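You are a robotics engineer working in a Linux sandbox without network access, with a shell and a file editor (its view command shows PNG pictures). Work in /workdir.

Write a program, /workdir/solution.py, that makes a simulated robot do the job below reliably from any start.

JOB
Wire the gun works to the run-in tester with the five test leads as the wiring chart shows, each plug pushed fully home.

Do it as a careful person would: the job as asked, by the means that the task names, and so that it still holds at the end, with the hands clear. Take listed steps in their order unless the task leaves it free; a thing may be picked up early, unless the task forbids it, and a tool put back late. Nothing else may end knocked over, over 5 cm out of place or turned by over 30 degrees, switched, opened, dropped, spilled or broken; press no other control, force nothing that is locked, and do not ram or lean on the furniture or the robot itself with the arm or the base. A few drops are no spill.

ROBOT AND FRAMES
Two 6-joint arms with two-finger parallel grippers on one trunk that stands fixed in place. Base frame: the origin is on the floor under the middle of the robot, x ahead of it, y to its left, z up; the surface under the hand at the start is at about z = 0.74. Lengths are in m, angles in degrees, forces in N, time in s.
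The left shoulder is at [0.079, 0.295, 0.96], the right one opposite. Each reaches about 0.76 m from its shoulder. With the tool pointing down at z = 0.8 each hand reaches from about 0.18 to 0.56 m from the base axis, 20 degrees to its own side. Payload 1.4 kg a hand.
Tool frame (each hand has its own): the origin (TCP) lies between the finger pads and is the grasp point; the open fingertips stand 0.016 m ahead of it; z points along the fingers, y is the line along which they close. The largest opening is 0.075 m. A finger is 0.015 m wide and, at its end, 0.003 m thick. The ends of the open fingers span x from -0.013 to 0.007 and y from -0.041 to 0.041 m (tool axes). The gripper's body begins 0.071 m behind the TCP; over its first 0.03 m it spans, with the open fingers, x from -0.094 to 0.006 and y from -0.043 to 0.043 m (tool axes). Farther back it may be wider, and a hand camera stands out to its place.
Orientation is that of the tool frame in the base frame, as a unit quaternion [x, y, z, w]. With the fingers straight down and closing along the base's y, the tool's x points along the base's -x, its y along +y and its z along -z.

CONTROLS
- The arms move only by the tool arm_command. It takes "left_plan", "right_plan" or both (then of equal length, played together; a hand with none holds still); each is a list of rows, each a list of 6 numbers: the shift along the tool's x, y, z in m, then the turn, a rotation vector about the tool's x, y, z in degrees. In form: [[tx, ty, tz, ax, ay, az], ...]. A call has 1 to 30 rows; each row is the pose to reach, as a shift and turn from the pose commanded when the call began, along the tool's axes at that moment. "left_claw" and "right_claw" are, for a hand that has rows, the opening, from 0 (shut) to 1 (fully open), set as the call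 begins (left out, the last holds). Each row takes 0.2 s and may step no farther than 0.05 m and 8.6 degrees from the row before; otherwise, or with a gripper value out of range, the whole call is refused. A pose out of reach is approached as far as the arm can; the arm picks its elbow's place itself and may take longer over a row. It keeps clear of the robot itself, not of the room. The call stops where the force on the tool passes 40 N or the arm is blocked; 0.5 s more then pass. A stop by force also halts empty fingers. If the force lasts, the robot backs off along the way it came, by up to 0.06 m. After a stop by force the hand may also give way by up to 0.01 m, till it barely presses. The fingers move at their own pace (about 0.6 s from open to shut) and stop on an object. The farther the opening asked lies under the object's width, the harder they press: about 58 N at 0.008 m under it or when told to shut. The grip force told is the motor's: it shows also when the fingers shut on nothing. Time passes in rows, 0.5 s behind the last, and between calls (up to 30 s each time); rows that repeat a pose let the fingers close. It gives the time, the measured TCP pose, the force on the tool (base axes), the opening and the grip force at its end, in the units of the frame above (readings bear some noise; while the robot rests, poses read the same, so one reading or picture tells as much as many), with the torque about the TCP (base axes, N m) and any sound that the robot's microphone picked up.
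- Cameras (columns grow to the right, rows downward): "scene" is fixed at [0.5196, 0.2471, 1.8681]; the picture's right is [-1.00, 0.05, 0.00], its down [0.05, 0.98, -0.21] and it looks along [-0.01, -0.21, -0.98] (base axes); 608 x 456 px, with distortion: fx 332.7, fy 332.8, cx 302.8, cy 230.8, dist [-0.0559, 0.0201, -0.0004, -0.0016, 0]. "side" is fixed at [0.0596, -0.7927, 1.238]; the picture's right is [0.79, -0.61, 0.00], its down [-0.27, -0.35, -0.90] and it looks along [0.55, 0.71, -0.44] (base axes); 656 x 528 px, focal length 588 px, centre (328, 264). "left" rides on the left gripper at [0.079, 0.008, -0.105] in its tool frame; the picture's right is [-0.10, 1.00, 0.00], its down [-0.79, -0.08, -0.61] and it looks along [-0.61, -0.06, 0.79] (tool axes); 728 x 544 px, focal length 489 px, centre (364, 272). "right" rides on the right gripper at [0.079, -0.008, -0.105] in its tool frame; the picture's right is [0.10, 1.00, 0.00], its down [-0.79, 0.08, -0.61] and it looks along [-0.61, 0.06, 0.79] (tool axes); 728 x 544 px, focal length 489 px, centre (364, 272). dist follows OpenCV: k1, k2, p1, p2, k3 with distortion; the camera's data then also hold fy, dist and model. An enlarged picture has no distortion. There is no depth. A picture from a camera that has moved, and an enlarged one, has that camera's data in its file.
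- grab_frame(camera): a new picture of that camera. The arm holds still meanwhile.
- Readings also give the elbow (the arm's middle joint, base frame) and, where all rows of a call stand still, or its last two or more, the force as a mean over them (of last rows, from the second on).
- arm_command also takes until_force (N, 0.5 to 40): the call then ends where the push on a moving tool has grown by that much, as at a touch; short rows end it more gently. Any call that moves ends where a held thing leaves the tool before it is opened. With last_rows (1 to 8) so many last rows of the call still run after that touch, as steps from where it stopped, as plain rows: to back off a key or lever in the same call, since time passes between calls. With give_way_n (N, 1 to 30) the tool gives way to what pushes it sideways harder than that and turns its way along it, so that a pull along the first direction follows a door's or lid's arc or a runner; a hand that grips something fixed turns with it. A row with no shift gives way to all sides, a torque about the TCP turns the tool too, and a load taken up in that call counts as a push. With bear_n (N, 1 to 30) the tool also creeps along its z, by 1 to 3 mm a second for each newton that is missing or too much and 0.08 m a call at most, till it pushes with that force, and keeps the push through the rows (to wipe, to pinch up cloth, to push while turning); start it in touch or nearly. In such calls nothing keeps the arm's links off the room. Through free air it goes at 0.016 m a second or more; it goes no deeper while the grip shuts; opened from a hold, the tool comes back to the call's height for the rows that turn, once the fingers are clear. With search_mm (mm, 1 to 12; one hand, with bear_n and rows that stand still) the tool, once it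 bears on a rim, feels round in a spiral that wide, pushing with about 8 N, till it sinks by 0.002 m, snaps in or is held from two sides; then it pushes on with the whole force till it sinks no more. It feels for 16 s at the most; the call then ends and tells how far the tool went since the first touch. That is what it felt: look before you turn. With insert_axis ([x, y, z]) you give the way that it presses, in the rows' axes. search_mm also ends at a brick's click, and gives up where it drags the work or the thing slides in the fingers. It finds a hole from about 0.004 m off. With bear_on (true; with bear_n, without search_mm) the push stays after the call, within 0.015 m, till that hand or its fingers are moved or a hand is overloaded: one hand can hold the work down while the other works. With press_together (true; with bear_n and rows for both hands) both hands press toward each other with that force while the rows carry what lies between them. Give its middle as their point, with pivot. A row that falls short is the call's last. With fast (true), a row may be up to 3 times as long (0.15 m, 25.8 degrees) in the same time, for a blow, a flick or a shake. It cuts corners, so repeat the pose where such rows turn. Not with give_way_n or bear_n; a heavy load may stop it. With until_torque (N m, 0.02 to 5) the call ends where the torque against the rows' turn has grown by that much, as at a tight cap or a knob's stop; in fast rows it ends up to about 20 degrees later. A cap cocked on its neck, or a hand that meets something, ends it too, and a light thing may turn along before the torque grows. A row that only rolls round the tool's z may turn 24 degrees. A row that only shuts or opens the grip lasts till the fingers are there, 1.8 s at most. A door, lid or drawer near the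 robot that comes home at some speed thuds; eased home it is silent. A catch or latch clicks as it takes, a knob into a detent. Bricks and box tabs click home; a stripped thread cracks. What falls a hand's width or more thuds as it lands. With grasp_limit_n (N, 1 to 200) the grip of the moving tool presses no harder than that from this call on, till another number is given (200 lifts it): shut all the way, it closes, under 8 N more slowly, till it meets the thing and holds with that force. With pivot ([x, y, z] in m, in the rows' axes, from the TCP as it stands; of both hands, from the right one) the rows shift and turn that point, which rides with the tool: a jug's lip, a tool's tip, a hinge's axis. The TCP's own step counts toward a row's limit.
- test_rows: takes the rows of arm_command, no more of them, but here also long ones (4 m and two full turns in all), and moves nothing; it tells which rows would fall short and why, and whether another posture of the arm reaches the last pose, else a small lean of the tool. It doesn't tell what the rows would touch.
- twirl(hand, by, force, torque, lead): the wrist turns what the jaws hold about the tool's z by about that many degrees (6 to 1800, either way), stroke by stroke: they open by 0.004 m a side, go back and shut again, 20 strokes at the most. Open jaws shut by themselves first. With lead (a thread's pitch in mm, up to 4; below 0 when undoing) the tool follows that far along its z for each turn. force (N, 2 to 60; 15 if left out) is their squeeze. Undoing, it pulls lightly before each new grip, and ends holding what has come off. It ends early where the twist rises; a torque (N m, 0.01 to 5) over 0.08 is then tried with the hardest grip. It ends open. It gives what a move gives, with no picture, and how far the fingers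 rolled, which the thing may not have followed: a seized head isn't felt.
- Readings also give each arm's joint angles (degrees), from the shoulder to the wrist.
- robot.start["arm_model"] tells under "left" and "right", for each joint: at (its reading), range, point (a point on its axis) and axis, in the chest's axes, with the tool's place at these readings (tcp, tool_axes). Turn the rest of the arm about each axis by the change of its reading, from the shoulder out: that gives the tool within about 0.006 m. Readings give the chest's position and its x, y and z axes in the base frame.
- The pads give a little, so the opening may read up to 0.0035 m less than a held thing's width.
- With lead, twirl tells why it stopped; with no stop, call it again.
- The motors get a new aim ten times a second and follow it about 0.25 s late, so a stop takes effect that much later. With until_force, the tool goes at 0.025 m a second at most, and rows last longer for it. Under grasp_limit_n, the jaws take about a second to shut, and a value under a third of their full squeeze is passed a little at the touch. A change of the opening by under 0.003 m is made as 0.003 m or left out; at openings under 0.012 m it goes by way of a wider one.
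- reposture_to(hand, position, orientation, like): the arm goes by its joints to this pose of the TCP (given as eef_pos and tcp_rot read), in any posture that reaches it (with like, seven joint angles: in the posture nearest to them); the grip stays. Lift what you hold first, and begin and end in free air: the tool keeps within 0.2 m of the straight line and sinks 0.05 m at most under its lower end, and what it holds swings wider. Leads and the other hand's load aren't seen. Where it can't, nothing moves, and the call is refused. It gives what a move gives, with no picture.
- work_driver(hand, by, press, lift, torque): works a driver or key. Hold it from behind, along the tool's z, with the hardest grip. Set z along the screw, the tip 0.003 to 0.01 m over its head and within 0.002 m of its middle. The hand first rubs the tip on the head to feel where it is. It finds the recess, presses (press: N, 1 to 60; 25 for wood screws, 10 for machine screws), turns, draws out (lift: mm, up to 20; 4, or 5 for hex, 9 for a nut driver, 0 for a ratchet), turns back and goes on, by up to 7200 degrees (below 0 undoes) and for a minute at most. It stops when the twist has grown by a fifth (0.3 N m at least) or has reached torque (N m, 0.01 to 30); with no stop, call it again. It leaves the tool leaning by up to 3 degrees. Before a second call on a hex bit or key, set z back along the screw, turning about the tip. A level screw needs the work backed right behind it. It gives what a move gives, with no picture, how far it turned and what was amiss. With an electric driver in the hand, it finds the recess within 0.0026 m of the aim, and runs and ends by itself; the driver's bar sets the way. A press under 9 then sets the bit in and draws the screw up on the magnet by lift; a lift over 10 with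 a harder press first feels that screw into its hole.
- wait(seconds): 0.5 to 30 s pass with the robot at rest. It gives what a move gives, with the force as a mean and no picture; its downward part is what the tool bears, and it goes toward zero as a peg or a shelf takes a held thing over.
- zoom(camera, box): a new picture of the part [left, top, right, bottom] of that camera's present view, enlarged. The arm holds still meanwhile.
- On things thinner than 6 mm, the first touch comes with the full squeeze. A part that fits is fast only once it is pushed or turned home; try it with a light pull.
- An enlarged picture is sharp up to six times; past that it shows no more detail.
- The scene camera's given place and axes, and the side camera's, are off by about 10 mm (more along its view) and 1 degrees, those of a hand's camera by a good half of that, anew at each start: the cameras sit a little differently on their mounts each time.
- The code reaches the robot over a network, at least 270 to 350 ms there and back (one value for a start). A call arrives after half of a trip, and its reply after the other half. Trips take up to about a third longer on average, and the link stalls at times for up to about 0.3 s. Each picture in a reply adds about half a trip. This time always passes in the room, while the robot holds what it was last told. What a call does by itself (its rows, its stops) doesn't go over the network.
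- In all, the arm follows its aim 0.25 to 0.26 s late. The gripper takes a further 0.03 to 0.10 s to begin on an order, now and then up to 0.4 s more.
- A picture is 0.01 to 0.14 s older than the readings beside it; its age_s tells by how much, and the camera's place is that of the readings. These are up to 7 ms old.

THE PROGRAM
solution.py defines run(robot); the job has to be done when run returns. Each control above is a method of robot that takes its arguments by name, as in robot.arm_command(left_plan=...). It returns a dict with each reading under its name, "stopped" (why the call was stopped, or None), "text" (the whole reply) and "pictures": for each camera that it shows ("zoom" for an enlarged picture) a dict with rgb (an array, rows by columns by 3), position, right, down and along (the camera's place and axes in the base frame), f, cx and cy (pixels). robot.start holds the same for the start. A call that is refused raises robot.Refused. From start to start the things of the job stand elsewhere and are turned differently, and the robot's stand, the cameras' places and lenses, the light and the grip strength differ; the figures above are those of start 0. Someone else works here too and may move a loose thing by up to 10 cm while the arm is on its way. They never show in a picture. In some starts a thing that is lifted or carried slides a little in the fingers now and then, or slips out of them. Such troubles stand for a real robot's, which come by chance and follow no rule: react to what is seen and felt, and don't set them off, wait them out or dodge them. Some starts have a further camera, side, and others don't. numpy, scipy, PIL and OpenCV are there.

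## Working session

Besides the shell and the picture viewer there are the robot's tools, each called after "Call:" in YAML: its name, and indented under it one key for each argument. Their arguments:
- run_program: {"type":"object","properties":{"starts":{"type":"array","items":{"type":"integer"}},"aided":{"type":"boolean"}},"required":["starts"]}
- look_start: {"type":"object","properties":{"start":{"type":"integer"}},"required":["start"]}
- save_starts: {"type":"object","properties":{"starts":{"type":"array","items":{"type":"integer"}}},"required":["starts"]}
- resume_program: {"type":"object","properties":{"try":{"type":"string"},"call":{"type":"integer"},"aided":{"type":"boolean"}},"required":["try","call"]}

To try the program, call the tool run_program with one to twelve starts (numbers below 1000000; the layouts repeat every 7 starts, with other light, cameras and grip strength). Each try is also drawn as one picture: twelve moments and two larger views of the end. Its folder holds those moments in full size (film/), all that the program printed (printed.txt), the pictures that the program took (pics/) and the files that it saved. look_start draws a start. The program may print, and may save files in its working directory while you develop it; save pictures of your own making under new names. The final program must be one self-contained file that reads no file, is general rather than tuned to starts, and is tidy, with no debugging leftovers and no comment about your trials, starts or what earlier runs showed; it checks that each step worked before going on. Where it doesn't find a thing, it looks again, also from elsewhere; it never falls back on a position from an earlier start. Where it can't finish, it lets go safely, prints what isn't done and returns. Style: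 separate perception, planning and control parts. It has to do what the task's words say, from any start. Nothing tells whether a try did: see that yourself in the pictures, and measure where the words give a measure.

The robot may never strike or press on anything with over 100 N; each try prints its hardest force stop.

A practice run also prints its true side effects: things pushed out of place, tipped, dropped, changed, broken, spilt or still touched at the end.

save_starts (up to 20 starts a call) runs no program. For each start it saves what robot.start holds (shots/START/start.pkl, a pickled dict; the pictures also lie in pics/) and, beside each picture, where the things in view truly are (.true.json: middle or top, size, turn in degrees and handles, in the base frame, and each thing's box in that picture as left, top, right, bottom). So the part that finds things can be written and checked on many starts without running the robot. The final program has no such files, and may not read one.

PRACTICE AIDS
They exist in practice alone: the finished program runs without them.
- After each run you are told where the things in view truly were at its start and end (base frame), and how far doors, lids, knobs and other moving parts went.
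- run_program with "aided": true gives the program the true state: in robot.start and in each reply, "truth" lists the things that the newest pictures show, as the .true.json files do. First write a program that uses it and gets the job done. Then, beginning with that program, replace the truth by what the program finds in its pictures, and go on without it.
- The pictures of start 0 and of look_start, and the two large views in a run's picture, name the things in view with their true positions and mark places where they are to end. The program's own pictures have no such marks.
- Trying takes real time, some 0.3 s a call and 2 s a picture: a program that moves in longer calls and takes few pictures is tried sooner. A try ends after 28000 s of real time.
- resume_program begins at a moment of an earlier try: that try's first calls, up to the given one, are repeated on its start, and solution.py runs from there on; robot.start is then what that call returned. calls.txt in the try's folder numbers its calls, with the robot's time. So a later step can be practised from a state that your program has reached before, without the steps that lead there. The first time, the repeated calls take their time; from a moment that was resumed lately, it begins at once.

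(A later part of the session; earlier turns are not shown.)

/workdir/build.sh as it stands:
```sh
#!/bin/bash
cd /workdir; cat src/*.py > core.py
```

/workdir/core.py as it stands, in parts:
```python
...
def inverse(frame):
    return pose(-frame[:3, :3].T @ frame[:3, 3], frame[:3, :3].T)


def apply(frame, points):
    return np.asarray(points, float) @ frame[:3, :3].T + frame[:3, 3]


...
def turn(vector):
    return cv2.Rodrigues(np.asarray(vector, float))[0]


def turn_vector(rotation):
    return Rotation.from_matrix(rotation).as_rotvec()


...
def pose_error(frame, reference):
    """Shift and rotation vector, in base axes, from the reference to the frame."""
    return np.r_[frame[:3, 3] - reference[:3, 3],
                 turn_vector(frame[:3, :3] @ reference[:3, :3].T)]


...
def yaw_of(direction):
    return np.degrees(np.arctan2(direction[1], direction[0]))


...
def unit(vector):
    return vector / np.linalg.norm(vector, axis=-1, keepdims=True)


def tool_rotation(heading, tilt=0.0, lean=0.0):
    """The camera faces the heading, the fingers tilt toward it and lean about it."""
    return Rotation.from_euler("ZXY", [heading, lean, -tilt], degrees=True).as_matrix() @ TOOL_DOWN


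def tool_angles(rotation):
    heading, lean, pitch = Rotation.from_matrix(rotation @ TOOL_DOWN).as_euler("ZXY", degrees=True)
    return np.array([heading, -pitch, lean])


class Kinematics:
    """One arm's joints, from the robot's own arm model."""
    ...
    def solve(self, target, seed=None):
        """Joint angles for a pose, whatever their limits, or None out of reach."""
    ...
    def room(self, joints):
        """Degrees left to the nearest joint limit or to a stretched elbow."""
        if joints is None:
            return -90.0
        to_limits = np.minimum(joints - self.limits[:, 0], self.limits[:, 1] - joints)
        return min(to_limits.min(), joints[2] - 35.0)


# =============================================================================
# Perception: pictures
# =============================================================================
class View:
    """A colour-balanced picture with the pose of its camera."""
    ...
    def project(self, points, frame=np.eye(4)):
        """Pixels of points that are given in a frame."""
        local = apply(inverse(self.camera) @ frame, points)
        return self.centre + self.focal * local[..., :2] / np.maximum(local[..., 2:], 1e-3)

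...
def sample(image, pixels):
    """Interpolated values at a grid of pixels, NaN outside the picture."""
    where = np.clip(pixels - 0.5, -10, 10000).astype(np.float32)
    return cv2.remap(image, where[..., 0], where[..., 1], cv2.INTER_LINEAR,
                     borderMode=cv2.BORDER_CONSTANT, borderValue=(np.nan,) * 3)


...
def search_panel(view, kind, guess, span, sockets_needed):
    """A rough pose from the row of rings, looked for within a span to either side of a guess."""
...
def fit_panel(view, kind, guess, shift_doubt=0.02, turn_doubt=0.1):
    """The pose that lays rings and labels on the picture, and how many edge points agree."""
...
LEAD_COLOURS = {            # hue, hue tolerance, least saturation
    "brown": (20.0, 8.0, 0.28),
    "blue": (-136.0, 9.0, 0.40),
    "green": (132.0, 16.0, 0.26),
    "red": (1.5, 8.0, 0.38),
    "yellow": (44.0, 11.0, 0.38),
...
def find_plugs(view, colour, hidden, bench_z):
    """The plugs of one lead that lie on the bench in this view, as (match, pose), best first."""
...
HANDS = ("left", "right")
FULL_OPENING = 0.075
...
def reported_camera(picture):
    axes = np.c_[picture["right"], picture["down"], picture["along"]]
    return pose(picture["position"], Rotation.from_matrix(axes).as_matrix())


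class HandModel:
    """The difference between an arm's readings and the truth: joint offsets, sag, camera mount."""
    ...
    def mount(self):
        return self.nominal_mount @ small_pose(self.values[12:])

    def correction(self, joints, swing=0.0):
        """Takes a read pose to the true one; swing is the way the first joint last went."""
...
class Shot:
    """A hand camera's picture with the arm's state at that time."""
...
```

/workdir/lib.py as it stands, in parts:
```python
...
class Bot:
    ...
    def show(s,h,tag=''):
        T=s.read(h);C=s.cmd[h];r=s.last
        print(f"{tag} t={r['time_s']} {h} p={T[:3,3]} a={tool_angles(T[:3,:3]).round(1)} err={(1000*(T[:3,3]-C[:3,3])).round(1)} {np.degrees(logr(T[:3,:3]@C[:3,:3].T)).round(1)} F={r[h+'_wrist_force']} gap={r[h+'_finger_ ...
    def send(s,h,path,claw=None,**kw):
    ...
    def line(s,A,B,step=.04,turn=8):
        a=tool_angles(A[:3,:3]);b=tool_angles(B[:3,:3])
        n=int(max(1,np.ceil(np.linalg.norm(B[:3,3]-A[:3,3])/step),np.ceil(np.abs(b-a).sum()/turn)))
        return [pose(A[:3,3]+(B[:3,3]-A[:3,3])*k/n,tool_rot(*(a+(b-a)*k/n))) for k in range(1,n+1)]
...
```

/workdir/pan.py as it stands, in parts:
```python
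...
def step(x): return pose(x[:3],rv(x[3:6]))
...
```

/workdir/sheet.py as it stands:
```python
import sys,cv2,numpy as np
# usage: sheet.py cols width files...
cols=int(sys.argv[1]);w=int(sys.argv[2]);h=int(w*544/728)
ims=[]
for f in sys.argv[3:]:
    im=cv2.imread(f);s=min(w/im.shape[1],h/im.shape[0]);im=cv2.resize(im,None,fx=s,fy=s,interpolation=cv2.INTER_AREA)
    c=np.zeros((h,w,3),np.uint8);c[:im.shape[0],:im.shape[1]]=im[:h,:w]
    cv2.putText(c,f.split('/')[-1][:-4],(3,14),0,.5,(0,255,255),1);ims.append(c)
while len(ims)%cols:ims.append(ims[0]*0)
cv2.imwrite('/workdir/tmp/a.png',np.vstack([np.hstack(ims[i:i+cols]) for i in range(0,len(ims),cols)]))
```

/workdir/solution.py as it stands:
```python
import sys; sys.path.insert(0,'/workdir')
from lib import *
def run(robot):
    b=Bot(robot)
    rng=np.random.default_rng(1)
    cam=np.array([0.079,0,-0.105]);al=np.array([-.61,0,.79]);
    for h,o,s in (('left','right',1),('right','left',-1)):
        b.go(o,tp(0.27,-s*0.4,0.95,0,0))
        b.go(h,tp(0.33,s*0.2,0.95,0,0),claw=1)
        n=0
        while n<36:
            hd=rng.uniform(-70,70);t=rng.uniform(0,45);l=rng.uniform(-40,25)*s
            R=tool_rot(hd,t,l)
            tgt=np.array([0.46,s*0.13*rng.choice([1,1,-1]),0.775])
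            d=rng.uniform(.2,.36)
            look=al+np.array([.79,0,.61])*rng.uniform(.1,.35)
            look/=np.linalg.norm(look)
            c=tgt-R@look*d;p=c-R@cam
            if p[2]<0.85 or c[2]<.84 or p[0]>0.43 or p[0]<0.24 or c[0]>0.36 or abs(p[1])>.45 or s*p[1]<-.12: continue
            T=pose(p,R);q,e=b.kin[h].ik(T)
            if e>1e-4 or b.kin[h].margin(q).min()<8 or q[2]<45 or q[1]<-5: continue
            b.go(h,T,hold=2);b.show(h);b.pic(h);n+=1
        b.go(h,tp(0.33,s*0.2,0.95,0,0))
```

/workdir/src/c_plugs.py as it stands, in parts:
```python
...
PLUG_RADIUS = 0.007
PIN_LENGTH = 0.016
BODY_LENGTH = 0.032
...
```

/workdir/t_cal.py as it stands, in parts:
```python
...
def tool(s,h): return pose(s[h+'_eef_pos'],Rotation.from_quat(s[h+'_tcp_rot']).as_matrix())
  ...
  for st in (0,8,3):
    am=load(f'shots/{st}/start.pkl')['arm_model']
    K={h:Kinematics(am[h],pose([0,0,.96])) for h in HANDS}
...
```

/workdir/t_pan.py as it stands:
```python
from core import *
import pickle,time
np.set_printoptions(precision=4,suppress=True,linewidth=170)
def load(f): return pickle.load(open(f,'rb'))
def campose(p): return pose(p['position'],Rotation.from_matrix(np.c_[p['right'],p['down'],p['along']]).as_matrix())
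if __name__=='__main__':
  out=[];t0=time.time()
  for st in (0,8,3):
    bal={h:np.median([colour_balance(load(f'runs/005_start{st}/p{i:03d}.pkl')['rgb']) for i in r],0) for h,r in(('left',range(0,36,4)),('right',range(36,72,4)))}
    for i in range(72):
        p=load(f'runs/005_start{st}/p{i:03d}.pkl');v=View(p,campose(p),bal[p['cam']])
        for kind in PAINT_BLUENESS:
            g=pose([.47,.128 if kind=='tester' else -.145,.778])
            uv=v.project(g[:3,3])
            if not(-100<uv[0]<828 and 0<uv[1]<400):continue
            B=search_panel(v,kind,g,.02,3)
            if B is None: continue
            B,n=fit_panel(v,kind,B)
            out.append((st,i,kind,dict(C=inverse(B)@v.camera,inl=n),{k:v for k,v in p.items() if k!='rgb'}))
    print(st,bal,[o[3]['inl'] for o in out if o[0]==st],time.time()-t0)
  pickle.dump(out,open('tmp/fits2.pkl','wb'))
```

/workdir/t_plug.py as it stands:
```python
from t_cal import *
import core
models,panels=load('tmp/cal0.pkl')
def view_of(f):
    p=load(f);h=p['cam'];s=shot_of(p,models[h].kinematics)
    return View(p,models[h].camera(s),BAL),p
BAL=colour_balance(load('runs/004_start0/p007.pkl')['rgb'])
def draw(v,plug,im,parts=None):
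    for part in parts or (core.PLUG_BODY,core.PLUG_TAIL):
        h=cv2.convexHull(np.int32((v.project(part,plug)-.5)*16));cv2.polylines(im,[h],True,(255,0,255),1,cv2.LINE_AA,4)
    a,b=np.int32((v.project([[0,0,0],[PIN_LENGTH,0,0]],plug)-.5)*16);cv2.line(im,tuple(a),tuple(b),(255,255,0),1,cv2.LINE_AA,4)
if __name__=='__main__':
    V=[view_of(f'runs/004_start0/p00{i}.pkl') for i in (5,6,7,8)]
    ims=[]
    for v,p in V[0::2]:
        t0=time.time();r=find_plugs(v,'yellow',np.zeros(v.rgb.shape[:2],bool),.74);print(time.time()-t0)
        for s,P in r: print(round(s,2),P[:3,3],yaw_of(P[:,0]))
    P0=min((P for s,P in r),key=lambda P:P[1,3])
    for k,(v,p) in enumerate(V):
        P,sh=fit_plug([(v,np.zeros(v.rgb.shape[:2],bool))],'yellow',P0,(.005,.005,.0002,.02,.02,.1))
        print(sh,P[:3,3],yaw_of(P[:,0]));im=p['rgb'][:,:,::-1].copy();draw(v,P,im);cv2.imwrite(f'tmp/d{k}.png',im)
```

View /workdir/tmp/a.png

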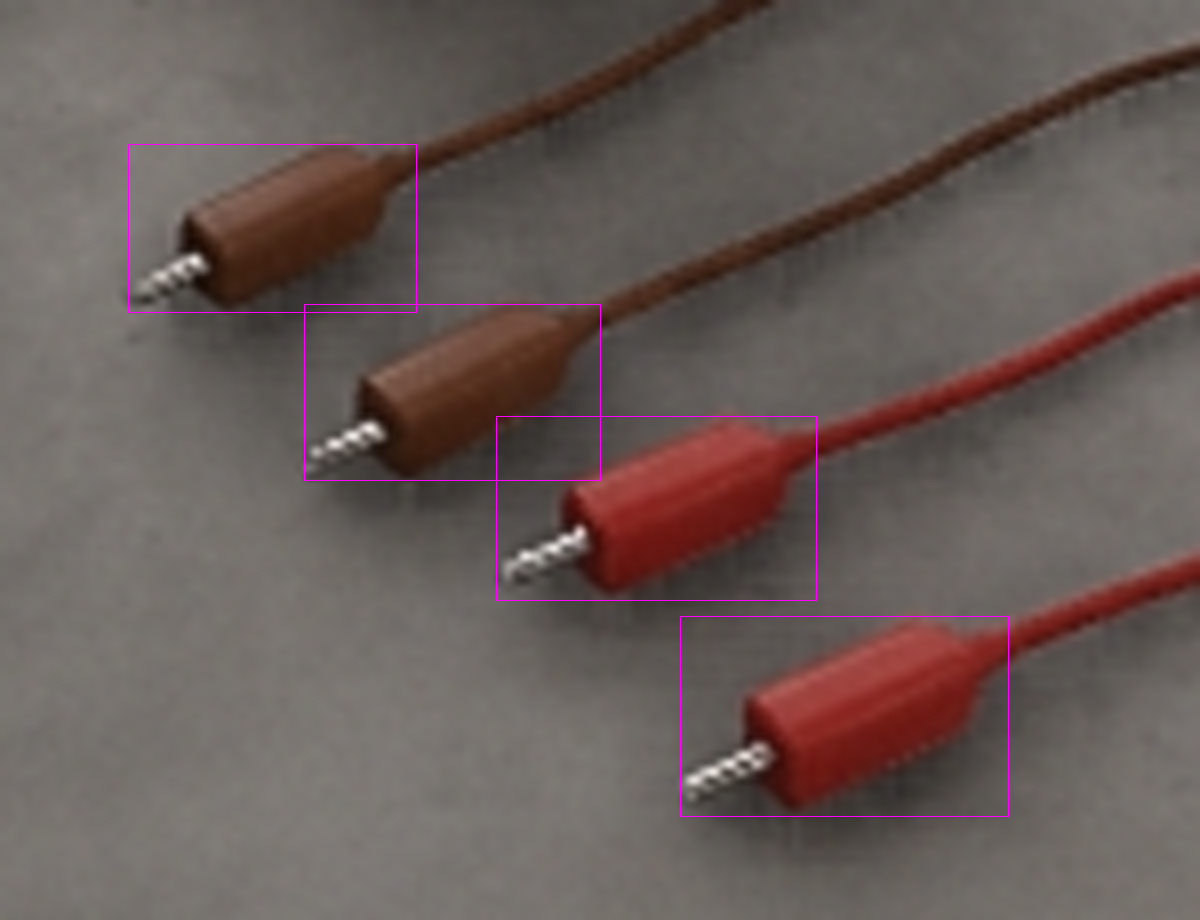

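```bash
cd /workdir && export OMP_NUM_THREADS=1 && cat > t1.py <<'E'
from t_plug import *
print({k:(B[:3,3],yaw_of(B[:,0])) for k,B in panels.items()})
print(models['left'].values*np.r_[[57.3]*12,[1e3]*3,[57.3]*3]);print(models['right'].values*np.r_[[57.3]*12,[1e3]*3,[57.3]*3])
for i,k in ((0,'tester'),(3,'tester'),(9,'gun works'),(12,'gun works')):
    v,p=view_of(f'runs/004_start0/p{i:03d}.pkl')
    B=search_panel(v,k,panels[k],.02,3)
    if B is None: print(i,None);continue
    B,n=fit_panel(v,k,B);print(i,n,pose_error(B,panels[k])*[1e3,1e3,1e3,57,57,57])
import glob
for f in sorted(glob.glob('runs/004_start0/p*.pkl')+glob.glob('runs/003_start0/p*.pkl')):
    p=load(f)
    if p['cam'] not in HANDS or p['f']>600: continue
    v,p=view_of(f)
    for c in LEAD_COLOURS:
        for s,P in find_plugs(v,c,np.zeros(v.rgb.shape[:2],bool),.74):
            m=apply(P,[-.013,0,0]);t=min((t for t in p['truth'] if t['name']==c+' plug'),key=lambda t:np.linalg.norm(t['centre']-m))
            if s>.6: print(f[5:8],f[-7:-4],p['cam'],c,round(s,2),m,((m-t['centre'])*1e3).round(1),round(yaw_of(P[:,0])))
E
python3 t1.py
```

```text
{'tester': (array([0.4698, 0.1284, 0.7721]), np.float64(0.08184335558079694)), 'gun works': (array([ 0.4714, -0.1518,  0.7726]), np.float64(0.18638918316412786))}
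[-0.1697  0.2176 -0.0995  1.3851  0.9045 -1.1288  0.     -0.0072  0.0149 -0.0841 -0.2574  0.0057 -5.0736  1.2581  5.8436 -0.343  -0.2412  0.0901]
[-0.0734  0.0992 -0.1024  0.793  -1.3522 -0.8509  0.      0.0042 -0.0189  0.0218  0.0822 -0.0141 -2.3867  4.0302 -3.1833 -0.3468  0.5429 -0.008 ]
0 355 [-0.3518 -0.5825  0.0209  0.1196  0.1665 -0.0011]
3 299 [-0.0218  0.9351 -0.4905 -0.0452  0.2239  0.0259]
9 315 [-0.137   0.8488 -0.1486  0.043  -0.2725  0.0632]
12 289 [-0.4143 -0.8094  0.139   0.0133 -0.005  -0.1552]
003 000 left blue 0.89 [0.3768 0.2738 0.747 ] [-12.2   4.8   0. ] -167
003 000 left blue 0.88 [0.3663 0.3199 0.747 ] [-11.7   3.9   0. ] -167
003 000 left yellow 0.79 [0.4628 0.4652 0.747 ] [-14.2   1.2   0. ] -177
003 001 left blue 0.93 [0.377  0.2736 0.747 ] [-12.    4.6  -0. ] -167
003 001 left yellow 0.92 [0.4656 0.4182 0.747 ] [-14.4   2.2   0. ] -177
003 001 left yellow 0.91 [0.463  0.4653 0.747 ] [-14.    1.3   0. ] -177
003 002 left green 0.62 [0.4515 0.2902 0.747 ] [-13.5   6.2   0. ] 174
003 002 left yellow 0.91 [0.4628 0.4664 0.747 ] [-14.2   2.4   0. ] -177
003 002 left yellow 0.91 [0.4654 0.4195 0.747 ] [-14.6   3.5   0. ] -176
003 003 left blue 0.97 [0.3784 0.2735 0.747 ] [-10.6   4.5   0. ] -167
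003 003 left blue 0.95 [0.3679 0.3199 0.747 ] [-10.1   3.9   0. ] -167
003 003 left green 0.71 [0.4543 0.2888 0.747 ] [-10.7   4.8   0. ] 174
003 003 left green 0.6 [0.1803 0.1225 0.747 ] [-284.7 -161.5    0. ] 81
003 003 left yellow 0.7 [0.4684 0.419  0.747 ] [-11.6   3.    0. ] -177
003 004 left blue 0.9 [0.3676 0.3172 0.747 ] [-10.4   1.2   0. ] -168
003 004 left blue 0.88 [0.3773 0.2706 0.7471] [-11.7   1.6   0.1] -168
003 005 left brown 0.62 [ 0.5092 -0.0823  0.747 ] [121.2 218.7  -0. ] 156
003 011 right brown 0.64 [ 0.4895 -0.1512  0.747 ] [101.5 149.8   0. ] 90
003 011 right green 0.66 [ 0.2083 -0.0845  0.747 ] [-256.7 -368.5    0. ] -90
003 013 right brown 0.61 [0.6157 0.1395 0.747 ] [227.7 440.5   0. ] -46
003 013 right green 0.61 [ 0.1866 -0.0799  0.747 ] [-278.4 -363.9    0. ] 108
003 015 left blue 0.89 [0.3767 0.2732 0.747 ] [-12.3   4.2   0. ] -167
003 015 left blue 0.88 [0.3662 0.3196 0.747 ] [-11.8   3.6   0. ] -167
003 015 left yellow 0.87 [0.4632 0.4655 0.747 ] [-13.8   1.5   0. ] -177
003 015 left yellow 0.86 [0.4658 0.4182 0.747 ] [-14.2   2.2   0. ] -177
003 016 right brown 0.96 [ 0.3802 -0.2966  0.747 ] [-7.8  4.4  0. ] -179
003 017 right brown 0.66 [ 0.615  -0.0775  0.747 ] [227.  223.5  -0. ] 77
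003 019 right brown 0.69 [ 0.6052 -0.1473  0.747 ] [217.2 153.7  -0. ] 100
003 020 right brown 0.94 [ 0.3798 -0.3472  0.747 ] [-8.2  1.8  0. ] 180
003 020 right brown 0.92 [ 0.3801 -0.2998  0.747 ] [-7.9  1.2  0. ] 179
003 020 right brown 0.6 [ 0.4779 -0.1968  0.747 ] [ 89.9 104.2  -0. ] -126
003 020 right red 0.92 [ 0.3837 -0.4328  0.7471] [-8.3  3.2  0.1] 174
003 020 right red 0.91 [ 0.3893 -0.3857  0.747 ] [-7.7  2.3  0. ] 174
003 021 right brown 0.96 [ 0.3806 -0.3463  0.747 ] [-7.4  2.7  0. ] 180
003 021 right brown 0.95 [ 0.3807 -0.2987  0.747 ] [-7.3  2.3  0. ] 179
003 021 right brown 0.6 [ 0.4801 -0.2602  0.747 ] [92.1 40.8  0. ] -68
003 021 right red 0.94 [ 0.3901 -0.3848  0.7471] [-6.9  3.2  0.1] 173
003 022 right brown 0.96 [ 0.3817 -0.3467  0.7471] [-6.3  2.3  0.1] 180
003 022 right green 0.65 [ 0.4211 -0.6201  0.747 ] [ -43.9 -904.1    0. ] -68
003 022 right red 0.96 [ 0.3854 -0.4327  0.747 ] [-6.6  3.3  0. ] 174
003 022 right red 0.96 [ 0.391  -0.3852  0.747 ] [-6.   2.8  0. ] 173
004 000 left brown 0.62 [ 0.5412 -0.0914  0.747 ] [153.2 209.6  -0. ] 113
004 003 left brown 0.63 [ 0.4933 -0.0493  0.747 ] [105.3 251.7  -0. ] -43
004 005 left green 0.65 [0.5907 0.6557 0.747 ] [119.7 323.7   0. ] 72
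004 005 left green 0.62 [0.7921 0.643  0.747 ] [321.1 311.    0. ] -105
004 005 left yellow 0.97 [0.4674 0.42   0.747 ] [-12.6   4.    0. ] -177
004 005 left yellow 0.95 [0.4647 0.4669 0.747 ] [-12.3   2.9  -0. ] -177
004 007 left green 0.61 [0.4524 0.2917 0.747 ] [-12.6   7.7   0. ] 175
004 007 left yellow 0.93 [0.4667 0.4202 0.747 ] [-13.3   4.2  -0. ] -177
004 007 left yellow 0.92 [0.4642 0.467  0.747 ] [-12.8   3.   -0. ] -177
004 014 left yellow 0.92 [0.4666 0.4192 0.7469] [-13.4   3.2  -0.1] -177
004 014 left yellow 0.92 [0.4641 0.4656 0.747 ] [-12.9   1.6  -0. ] -177
004 015 left yellow 0.92 [0.4662 0.4198 0.747 ] [-13.8   3.8  -0. ] -177
004 015 left yellow 0.92 [0.4637 0.4662 0.747 ] [-13.3   2.2  -0. ] -177
004 016 left yellow 0.92 [0.4644 0.4661 0.747 ] [-12.6   2.1  -0. ] -177
004 016 left yellow 0.66 [0.4668 0.4196 0.7469] [-13.2   3.6  -0.1] -177
004 017 left yellow 0.92 [0.4647 0.4659 0.747 ] [-12.3   1.9   0. ] -177
004 017 left yellow 0.75 [0.4671 0.4193 0.747 ] [-12.9   3.3  -0. ] -177
004 020 left blue 0.88 [0.3775 0.2708 0.7471] [-11.5   1.8   0.1] -167
004 020 left blue 0.81 [0.3671 0.317  0.7471] [-10.9   1.    0.1] -168
004 020 left green 0.71 [0.2075 0.3701 0.747 ] [-263.5   38.1   -0. ] 90
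004 020 left yellow 0.84 [0.4661 0.4134 0.747 ] [-13.9  -2.6   0. ] -177
004 020 left yellow 0.81 [0.4637 0.4603 0.7469] [-13.3  -3.7  -0.1] -177
004 021 left blue 0.87 [0.3778 0.2711 0.7471] [-11.2   2.1   0.1] -167
004 021 left green 0.66 [0.2079 0.3642 0.747 ] [-263.1   32.2    0. ] 90
004 021 left green 0.65 [0.1693 0.4855 0.747 ] [-301.7  153.5    0. ] 118
004 021 left green 0.65 [0.1742 0.468  0.747 ] [-296.8  136.     0. ] 96
004 021 left yellow 0.72 [0.4664 0.4138 0.747 ] [-13.6  -2.2  -0. ] -177
004 022 left blue 0.89 [0.3772 0.2717 0.747 ] [-11.8   2.7   0. ] -167
004 022 left blue 0.89 [0.3667 0.3178 0.747 ] [-11.3   1.8   0. ] -168
004 022 left green 0.64 [0.1522 0.5113 0.747 ] [-318.8  179.3    0. ] -72
004 022 left yellow 0.89 [0.4659 0.4151 0.747 ] [-14.1  -0.9   0. ] -177
004 023 left blue 0.95 [0.3677 0.3191 0.7471] [-10.3   3.1   0.1] -167
004 023 left blue 0.95 [0.3782 0.2728 0.747 ] [-10.8   3.8   0. ] -167
```

```bash
cd /workdir && cat runs/003_start0/solution.py; python3 sheet.py 5 360 runs/003_start0/p0*.png
```

```text
import sys; sys.path.insert(0,'/workdir')
from lib import *
def run(robot):
    b=Bot(robot)
    L,R='left','right'
    b.go(R,tp(0.3,-0.3,0.95,0,0))
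    for T in [tp(0.36,0.3,0.86,0,0),tp(0.42,0.3,0.88,0,0),tp(0.42,0.4,0.88,20,0),tp(0.40,0.36,0.90,-70,0),tp(0.38,0.15,0.90,0,0),tp(0.38,0.15,0.87,0,20),tp(0.38,0.10,0.85,0,30),tp(0.38,0.1,0.87,-40,20),tp(0.36,0.0,0.87,0,20,-20),tp(0.38,-0.1,0.87,0,25,-35)]:
        b.go(L,T,claw=1,hold=2);b.show(L);b.pic(L)
    b.go(L,tp(0.36,0.08,0.88,0,0),claw=0.18,hold=2);b.show(L);b.pic(L)
    for T in [tp(0.36,-0.16,0.86,75,30),tp(0.34,-0.18,0.84,80,45)]:
        b.go(R,T,claw=1,hold=2);b.show(R);p=b.pic(R)
        b.pic(R,zoom_box(p,b.read(L)[:3,3]+[0,0,.03],330))
    b.go(R,tp(0.36,-0.2,0.9,0,0))
    b.go(L,tp(0.33,0.3,0.9,0,0),claw=0)
    b.pic(L)
    for T in [tp(0.38,-0.15,0.90,0,0),tp(0.38,-0.15,0.87,0,20),tp(0.36,-0.12,0.85,0,30),tp(0.36,-0.1,0.87,40,20),tp(0.38,-0.36,0.86,0,0),tp(0.40,-0.36,0.88,60,0),tp(0.40,-0.36,0.88,-90,0)]:
        b.go(R,T,claw=1,hold=2);b.show(R);b.pic(R)
    b.go(L,tp(0.38,0.15,0.86,0,15),claw=0.18,hold=3);b.show(L)
    for d in ([0,1,0],[0,0,1],[1,0,0]):
        for s in (1,1,1,1,-1,-1,-1,-1):
            T=b.cmd[L].copy();T[:3,3]+=np.array(d)*s*.001
            b.go(L,T,hold=1);b.show(L,f'{d} {s}')
    for k in range(3):
        b.last=robot.wait(seconds=1);b.show(L,'wait')
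```

View /workdir/tmp/a.png

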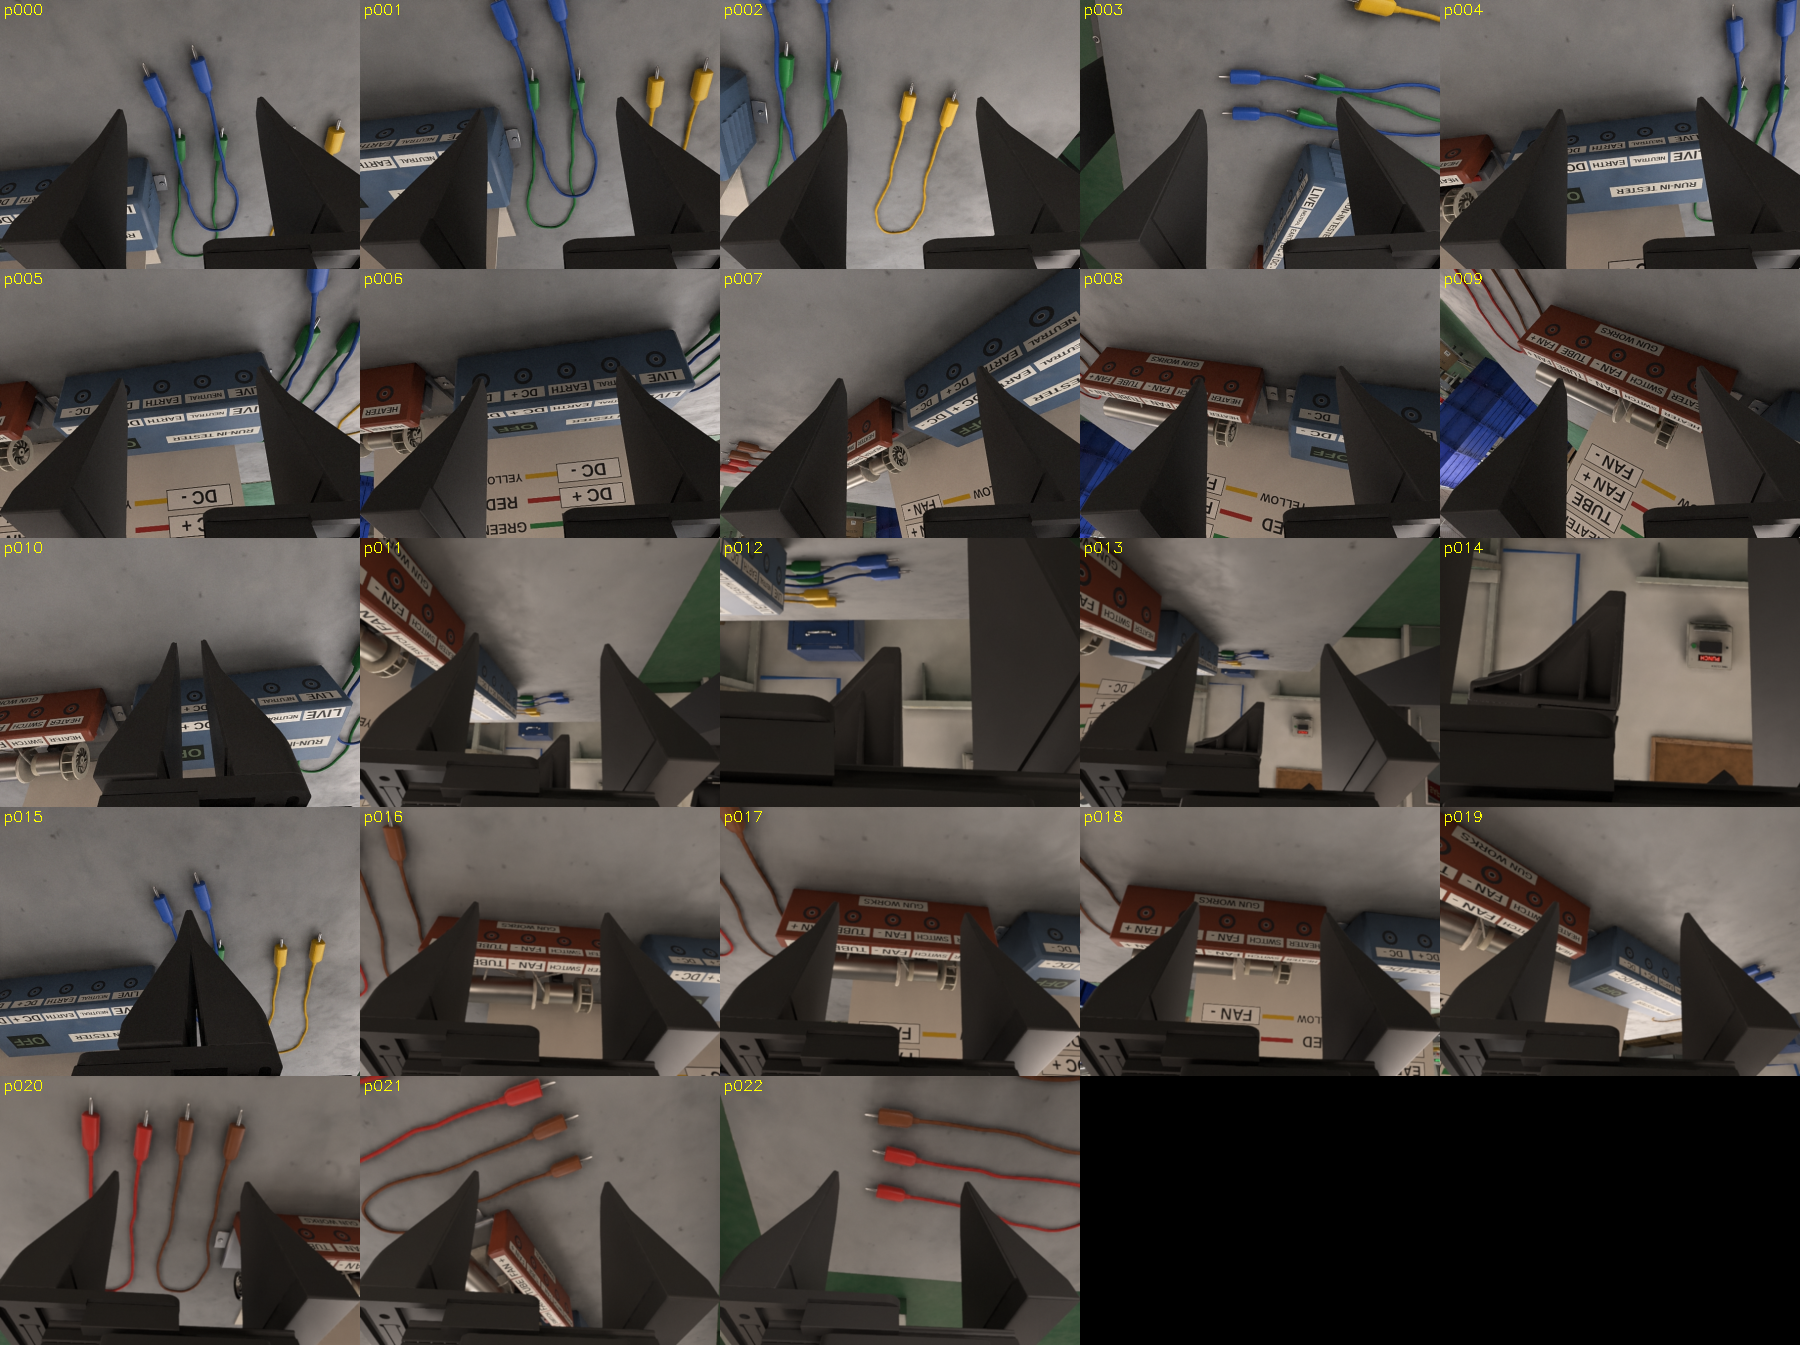

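```bash
cd /workdir && export OMP_NUM_THREADS=1 && cat > t1.py <<'E'
from t_plug import *
v,p=view_of('runs/003_start0/p014.pkl')
K=models['left'].kinematics;q=np.array(p['state']['left_joint angles'])[K.used]
T=models['left'].correction(q)@tool(p['state'],'left')
x,z=np.meshgrid(np.arange(-.11,.03,.0002),np.arange(-.09,.03,.0002))
a=np.nan_to_num(sample(v.rgb,v.project(np.stack([x,0*x-.009,z],-1),T)))
v2,p2=view_of('runs/003_start0/p010.pkl');v2.camera=models['left'].mount
y,z=np.meshgrid(np.arange(-.07,.07,.0002),np.arange(-.09,.03,.0002))
b=np.nan_to_num(sample(v2.rgb,v2.project(np.stack([0*y+.0065,y,z],-1))))
def grid(a,x0):
    a=np.uint8(255*(a.clip(0,255)/255)**.55)[:,:,::-1].copy()
    for i in range(0,700,50):
        cv2.line(a,(i,0),(i,600),(0,255,0),1);cv2.putText(a,str(x0+i//5),(i+2,12),0,.4,(0,255,255))
    for j in range(0,600,50):
        cv2.line(a,(0,j),(700,j),(0,255,0),1);cv2.putText(a,str(-90+j//5),(2,j+24),0,.4,(0,255,255))
    return a
cv2.imwrite('tmp/a.png',np.hstack([grid(a,-110),grid(b,-70)]));print(p2['state']['left_finger_gap'])
E
python3 t1.py
```

```text
0.0133
```

View /workdir/tmp/a.png

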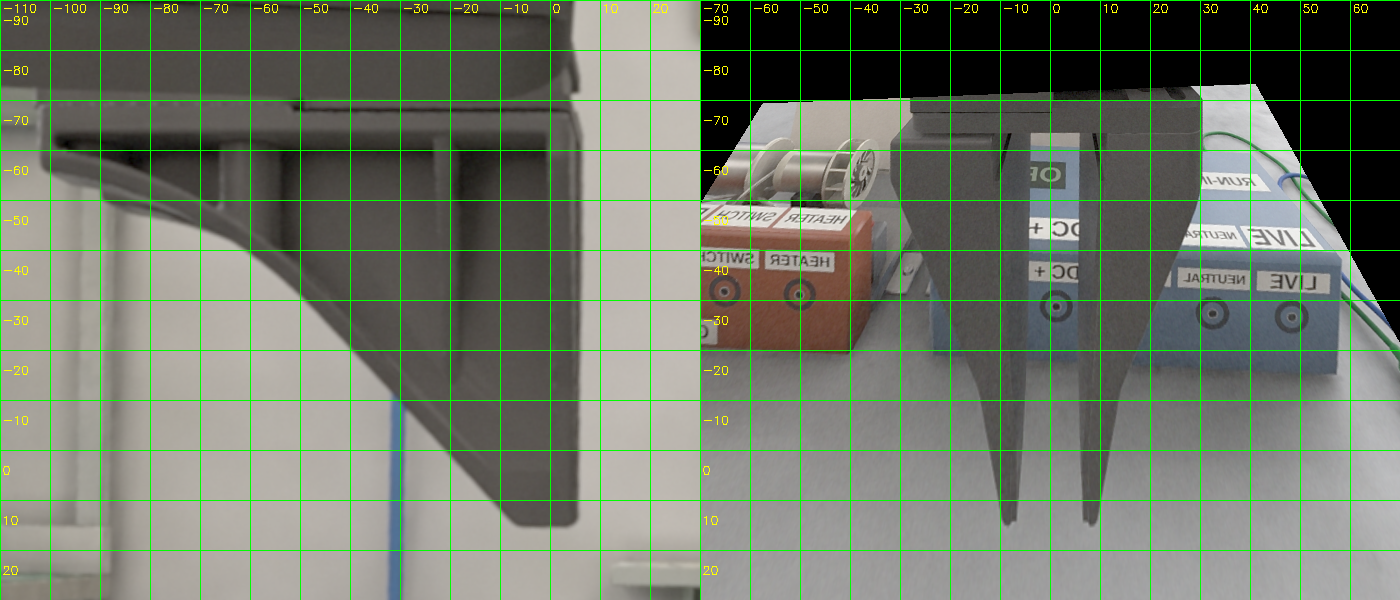

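```bash
cd /workdir && export OMP_NUM_THREADS=1 && cat > t1.py <<'E'
from t_plug import *
# box extents: draw candidate boxes on calibration views
def box(v,B,im,lo,hi,col):
    c=np.array([[x,y,z] for x in(lo[0],hi[0]) for y in(lo[1],hi[1]) for z in(lo[2],hi[2])]);u=np.int32(v.project(c,B))
    for i in range(8):
        for b in(1,2,4):
            if not i&b: cv2.line(im,tuple(u[i]),tuple(u[i|b]),col,1,cv2.LINE_AA)
fs=['003_start0/p001','003_start0/p003','003_start0/p007','003_start0/p009','003_start0/p021','004_start0/p012','004_start0/p003','003_start0/p019','003_start0/p011']
for k,f in enumerate(fs):
    v,p=view_of(f'runs/{f}.pkl');im=p['rgb'][:,:,::-1].copy()
    box(v,panels['tester'],im,(0,-.118,-.032),(.1,.118,.034),(0,255,255))
    box(v,panels['gun works'],im,(0,-.118,-.032),(.03,.118,.034),(0,255,255))
    box(v,panels['gun works'],im,(.03,-.118,-.032),(.12,.118,.05),(0,255,0))
    cv2.imwrite(f'tmp/d{k}.png',im)
E
python3 t1.py; python3 sheet.py 3 640 tmp/d{0,1,2,3,4,5,6,7,8}.png
```

```text
(no output)
```

View /workdir/tmp/a.png

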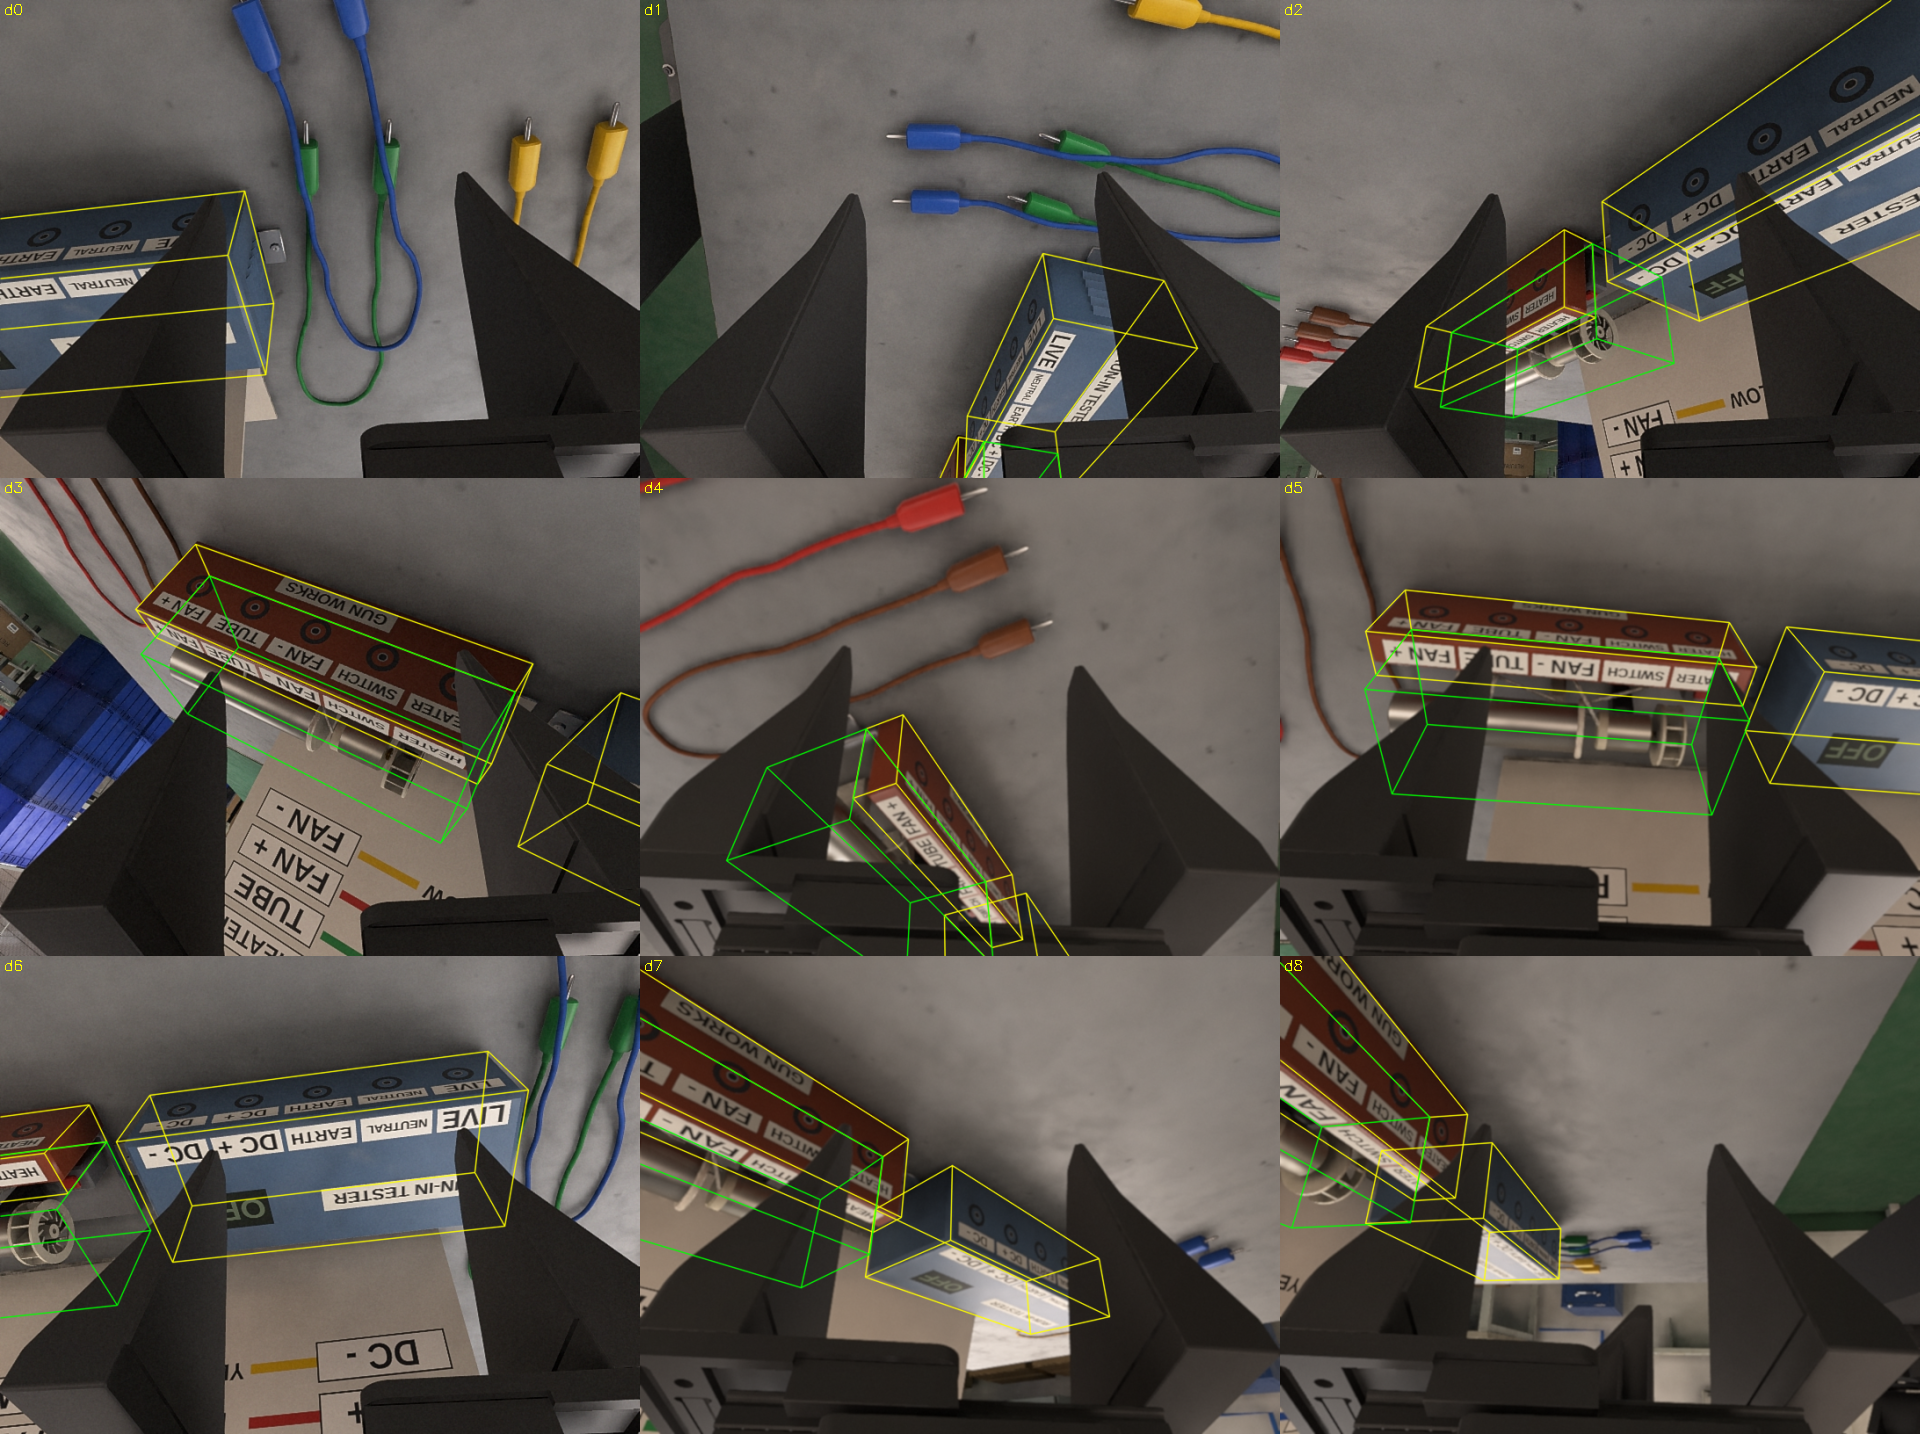

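```bash
cd /workdir && export OMP_NUM_THREADS=1 && sed -i 's/^PIN_LENGTH = 0.016/PIN_LENGTH = 0.014/' src/c_plugs.py && cat > src/h_arm.py <<'E'

# =============================================================================
# Control: one arm
# =============================================================================


class Arm:
    """One arm: its readings, corrected by its model, and straight moves to true poses."""

    def __init__(self, robot, hand):
        start = robot.start
        chest = pose(start["chest position"],
                     Rotation.from_matrix(np.array(start["chest axes"]).T).as_matrix())
        self.robot, self.hand = robot, hand
        self.side = 1 if hand == "left" else -1
        self.kinematics = Kinematics(start["arm_model"][hand], chest)
        self.joints, self.swing = self.kinematics.home, 0.0
        self.note(start)
        self.commanded = self.read
        camera = reported_camera(start["pictures"][hand])
        self.model = HandModel(self.kinematics, inverse(self.read) @ camera)
        self.balance = np.ones(3)

    def note(self, reply):
        def reading(name):
            return np.array(reply[f"{self.hand}_{name}"], float)

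        joints = reading("joint angles")[self.kinematics.used]
        self.swing = float(np.clip(self.swing + (joints[0] - self.joints[0]) / 0.25, -1, 1))
        self.joints = joints
        self.read = pose(reading("eef_pos"), Rotation.from_quat(reading("tcp_rot")).as_matrix())
        self.gap = float(reading("finger_gap"))
        self.force = reading("wrist_force")

    @property
    def pose(self):
        """Where the tool truly is."""
        return self.model.correction(self.joints, self.swing) @ self.read

    def as_read(self, target):
        """What the readings will say with the tool truly at the target."""
        joints = self.kinematics.solve(target, self.joints)
        if joints is None:
            joints = self.kinematics.solve(target)
        return inverse(self.model.correction(self.joints if joints is None else joints)) @ target

    def play(self, commands, opening=None, **options):
        """Commands these poses one after another; False where the robot stopped on the way."""
        if opening is not None:
            options[f"{self.hand}_claw"] = float(np.clip(opening / FULL_OPENING, 0, 1))
        for first in range(0, len(commands), 20):
            part = commands[first:first + 20]
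            steps = [inverse(self.commanded) @ command for command in part]
            rows = [np.r_[step[:3, 3], np.degrees(turn_vector(step[:3, :3]))].tolist() for step in steps]
            reply = self.robot.arm_command(**{f"{self.hand}_plan": rows}, **options)
            self.note(reply)
            self.commanded = self.read if reply["stopped"] else part[-1]
            if reply["stopped"]:
                return False
        return True

    def line(self, start, end, speed):
        """Poses along a straight line that eases in and out, at most a speed's row apart."""
        angles = tool_angles(start[:3, :3])
        swing = tool_angles(end[:3, :3]) - angles
        shift = end[:3, 3] - start[:3, 3]
        rows = max(np.linalg.norm(shift) / (0.2 * speed), np.abs(swing).sum() / 8.0)
        pace = np.ones(int(np.ceil(rows)) + 1)
        pace[[0, -1]] = 0.5
        return [pose(start[:3, 3] + share * shift, tool_rotation(*(angles + share * swing)))
                for share in np.cumsum(pace) / pace.sum()]

    def move(self, *targets, speed=0.22, opening=None):
        """Goes through true poses in straight lines."""
        commands = [self.commanded]
        for target in targets:
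            commands += self.line(commands[-1], self.as_read(target), speed)
        return self.play(commands[1:] + commands[-1:], opening)

    def nudge(self, change, speed=0.05, **options):
        """Shifts and turns the command by a change in base axes."""
        target = pose(self.commanded[:3, 3] + change[:3], turn(change[3:]) @ self.commanded[:3, :3])
        return self.play(self.line(self.commanded, target, speed) + [target], **options)

    def settle(self, target, tolerance=0.001, rounds=4):
        """Works off what friction and sag leave between the tool and a target."""
        for _ in range(rounds):
            error = pose_error(target, self.pose)
            if np.linalg.norm(error[:3]) < tolerance or not self.nudge(error):
                break
        return np.linalg.norm(pose_error(target, self.pose)[:3])

    def set_fingers(self, opening):
        return self.play([self.commanded] * 2, opening)

    def shoot(self, box=None):
        if box is None:
            picture = self.robot.grab_frame(camera=self.hand)["pictures"][self.hand]
        else:
            picture = self.robot.zoom(camera=self.hand, box=[int(edge) for edge in box])["pictures"]["zoom"]
        return Shot(self.hand, picture, self.joints, self.swing, self.gap)

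    def view(self, shot):
        return View(shot.picture, self.model.camera(shot), self.balance)

    def look(self, box=None):
        return self.view(self.shoot(box))

    def viewpoint(self, point, rotation, distance, row=140.0):
        """The tool pose that has a point at this distance and row, midway across the picture."""
        sight = self.model.mount[:3, :3] @ unit(np.array([0.0, row - 272.0, 489.0]))
        return pose(point - rotation @ (self.model.mount[:3, 3] + distance * sight), rotation)
E
./build.sh; cat > t1.py <<'E'
from t_cal import *
class R: start=load('shots/0/start.pkl')
print(R.start['chest axes'],R.start['arm_model']['left']['range'])
a=Arm(R,'left')
models,panels=load('tmp/cal0.pkl')
V=[('tester',0,25,0,.22),('tester',0,5,0,.25),('tester',50,20,0,.26),('tester',55,35,-20,.26),('tester',0,40,-20,.24),('tester',-30,30,25,.27),('tester',-60,15,0,.27),('tester',-65,35,0,.30),('gun works',-55,20,0,.30),('gun works',-25,30,-15,.26),('gun works',0,30,-35,.24),('gun works',15,10,-30,.27)]
for k,h,t,l,d in V:
    T=a.viewpoint(panels[k][:3,3],tool_rotation(h,t,l),d);q=a.kinematics.solve(T)
    print(k,h,t,l,T[:3,3].round(3),(T@a.model.mount)[:3,3].round(3),q if q is None else q.round(),round(a.kinematics.room(q)))
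E
python3 t1.py
```

```text
[[1.0, -0.0002, 0.0], [0.0002, 1.0, 0.0], [0.0, 0.0, 1.0]] [[-148.0, 173.0], [-88.0, 118.0], [0.0, 0.0], [2.0, 175.0], [-88.0, 88.0], [2.0, 178.0], [-118.0, 118.0]]
tester 0 25 0 [0.424 0.129 0.859] [0.308 0.137 0.921] [ 27.  22. 107.  28. 101.  25.] 60
tester 0 5 0 [0.442 0.131 0.897] [0.355 0.138 0.994] [22. 40. 70. 66. 92. 22.] 22
tester 50 20 0 [0.426 0.08  0.893] [0.349 0.001 0.964] [ 33.  35.  77.  65. 110.  83.] 23
tester 55 35 -20 [0.386 0.072 0.865] [ 0.297 -0.018  0.9  ] [ 45.  20. 113.  35. 128. 102.] 16
tester 0 40 -20 [0.385 0.158 0.848] [0.257 0.175 0.873] [ 19.   3. 145. -12.  88.  28.] 30
tester -30 30 25 [0.366 0.136 0.876] [0.255 0.184 0.926] [ 41.   8. 127.  17. 117.  -3.] 48
tester -60 15 0 [0.442 0.183 0.906] [0.397 0.276 0.986] [ 17.  26.  88.  55.  80. -42.] 33
tester -65 35 0 [0.419 0.246 0.893] [0.374 0.363 0.933] [ -0.  13. 112.  38.  59. -60.] 50
gun works -55 20 0 [ 0.422 -0.074  0.923] [0.365 0.021 0.994] [46. 53. 40. 67. 87. -9.] 5
gun works -25 30 -15 [ 0.407 -0.088  0.876] [ 0.306 -0.019  0.923] [46. 37. 83. 27. 88. 25.] 48
gun works 0 30 -35 [ 0.402 -0.096  0.849] [ 0.281 -0.06   0.887] [ 45.  33. 106.  -3.  90.  55.] 63
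gun works 15 10 -30 [ 0.406 -0.095  0.891] [ 0.3   -0.07   0.964] [42. 36. 83. 29. 83. 62.] 48
```

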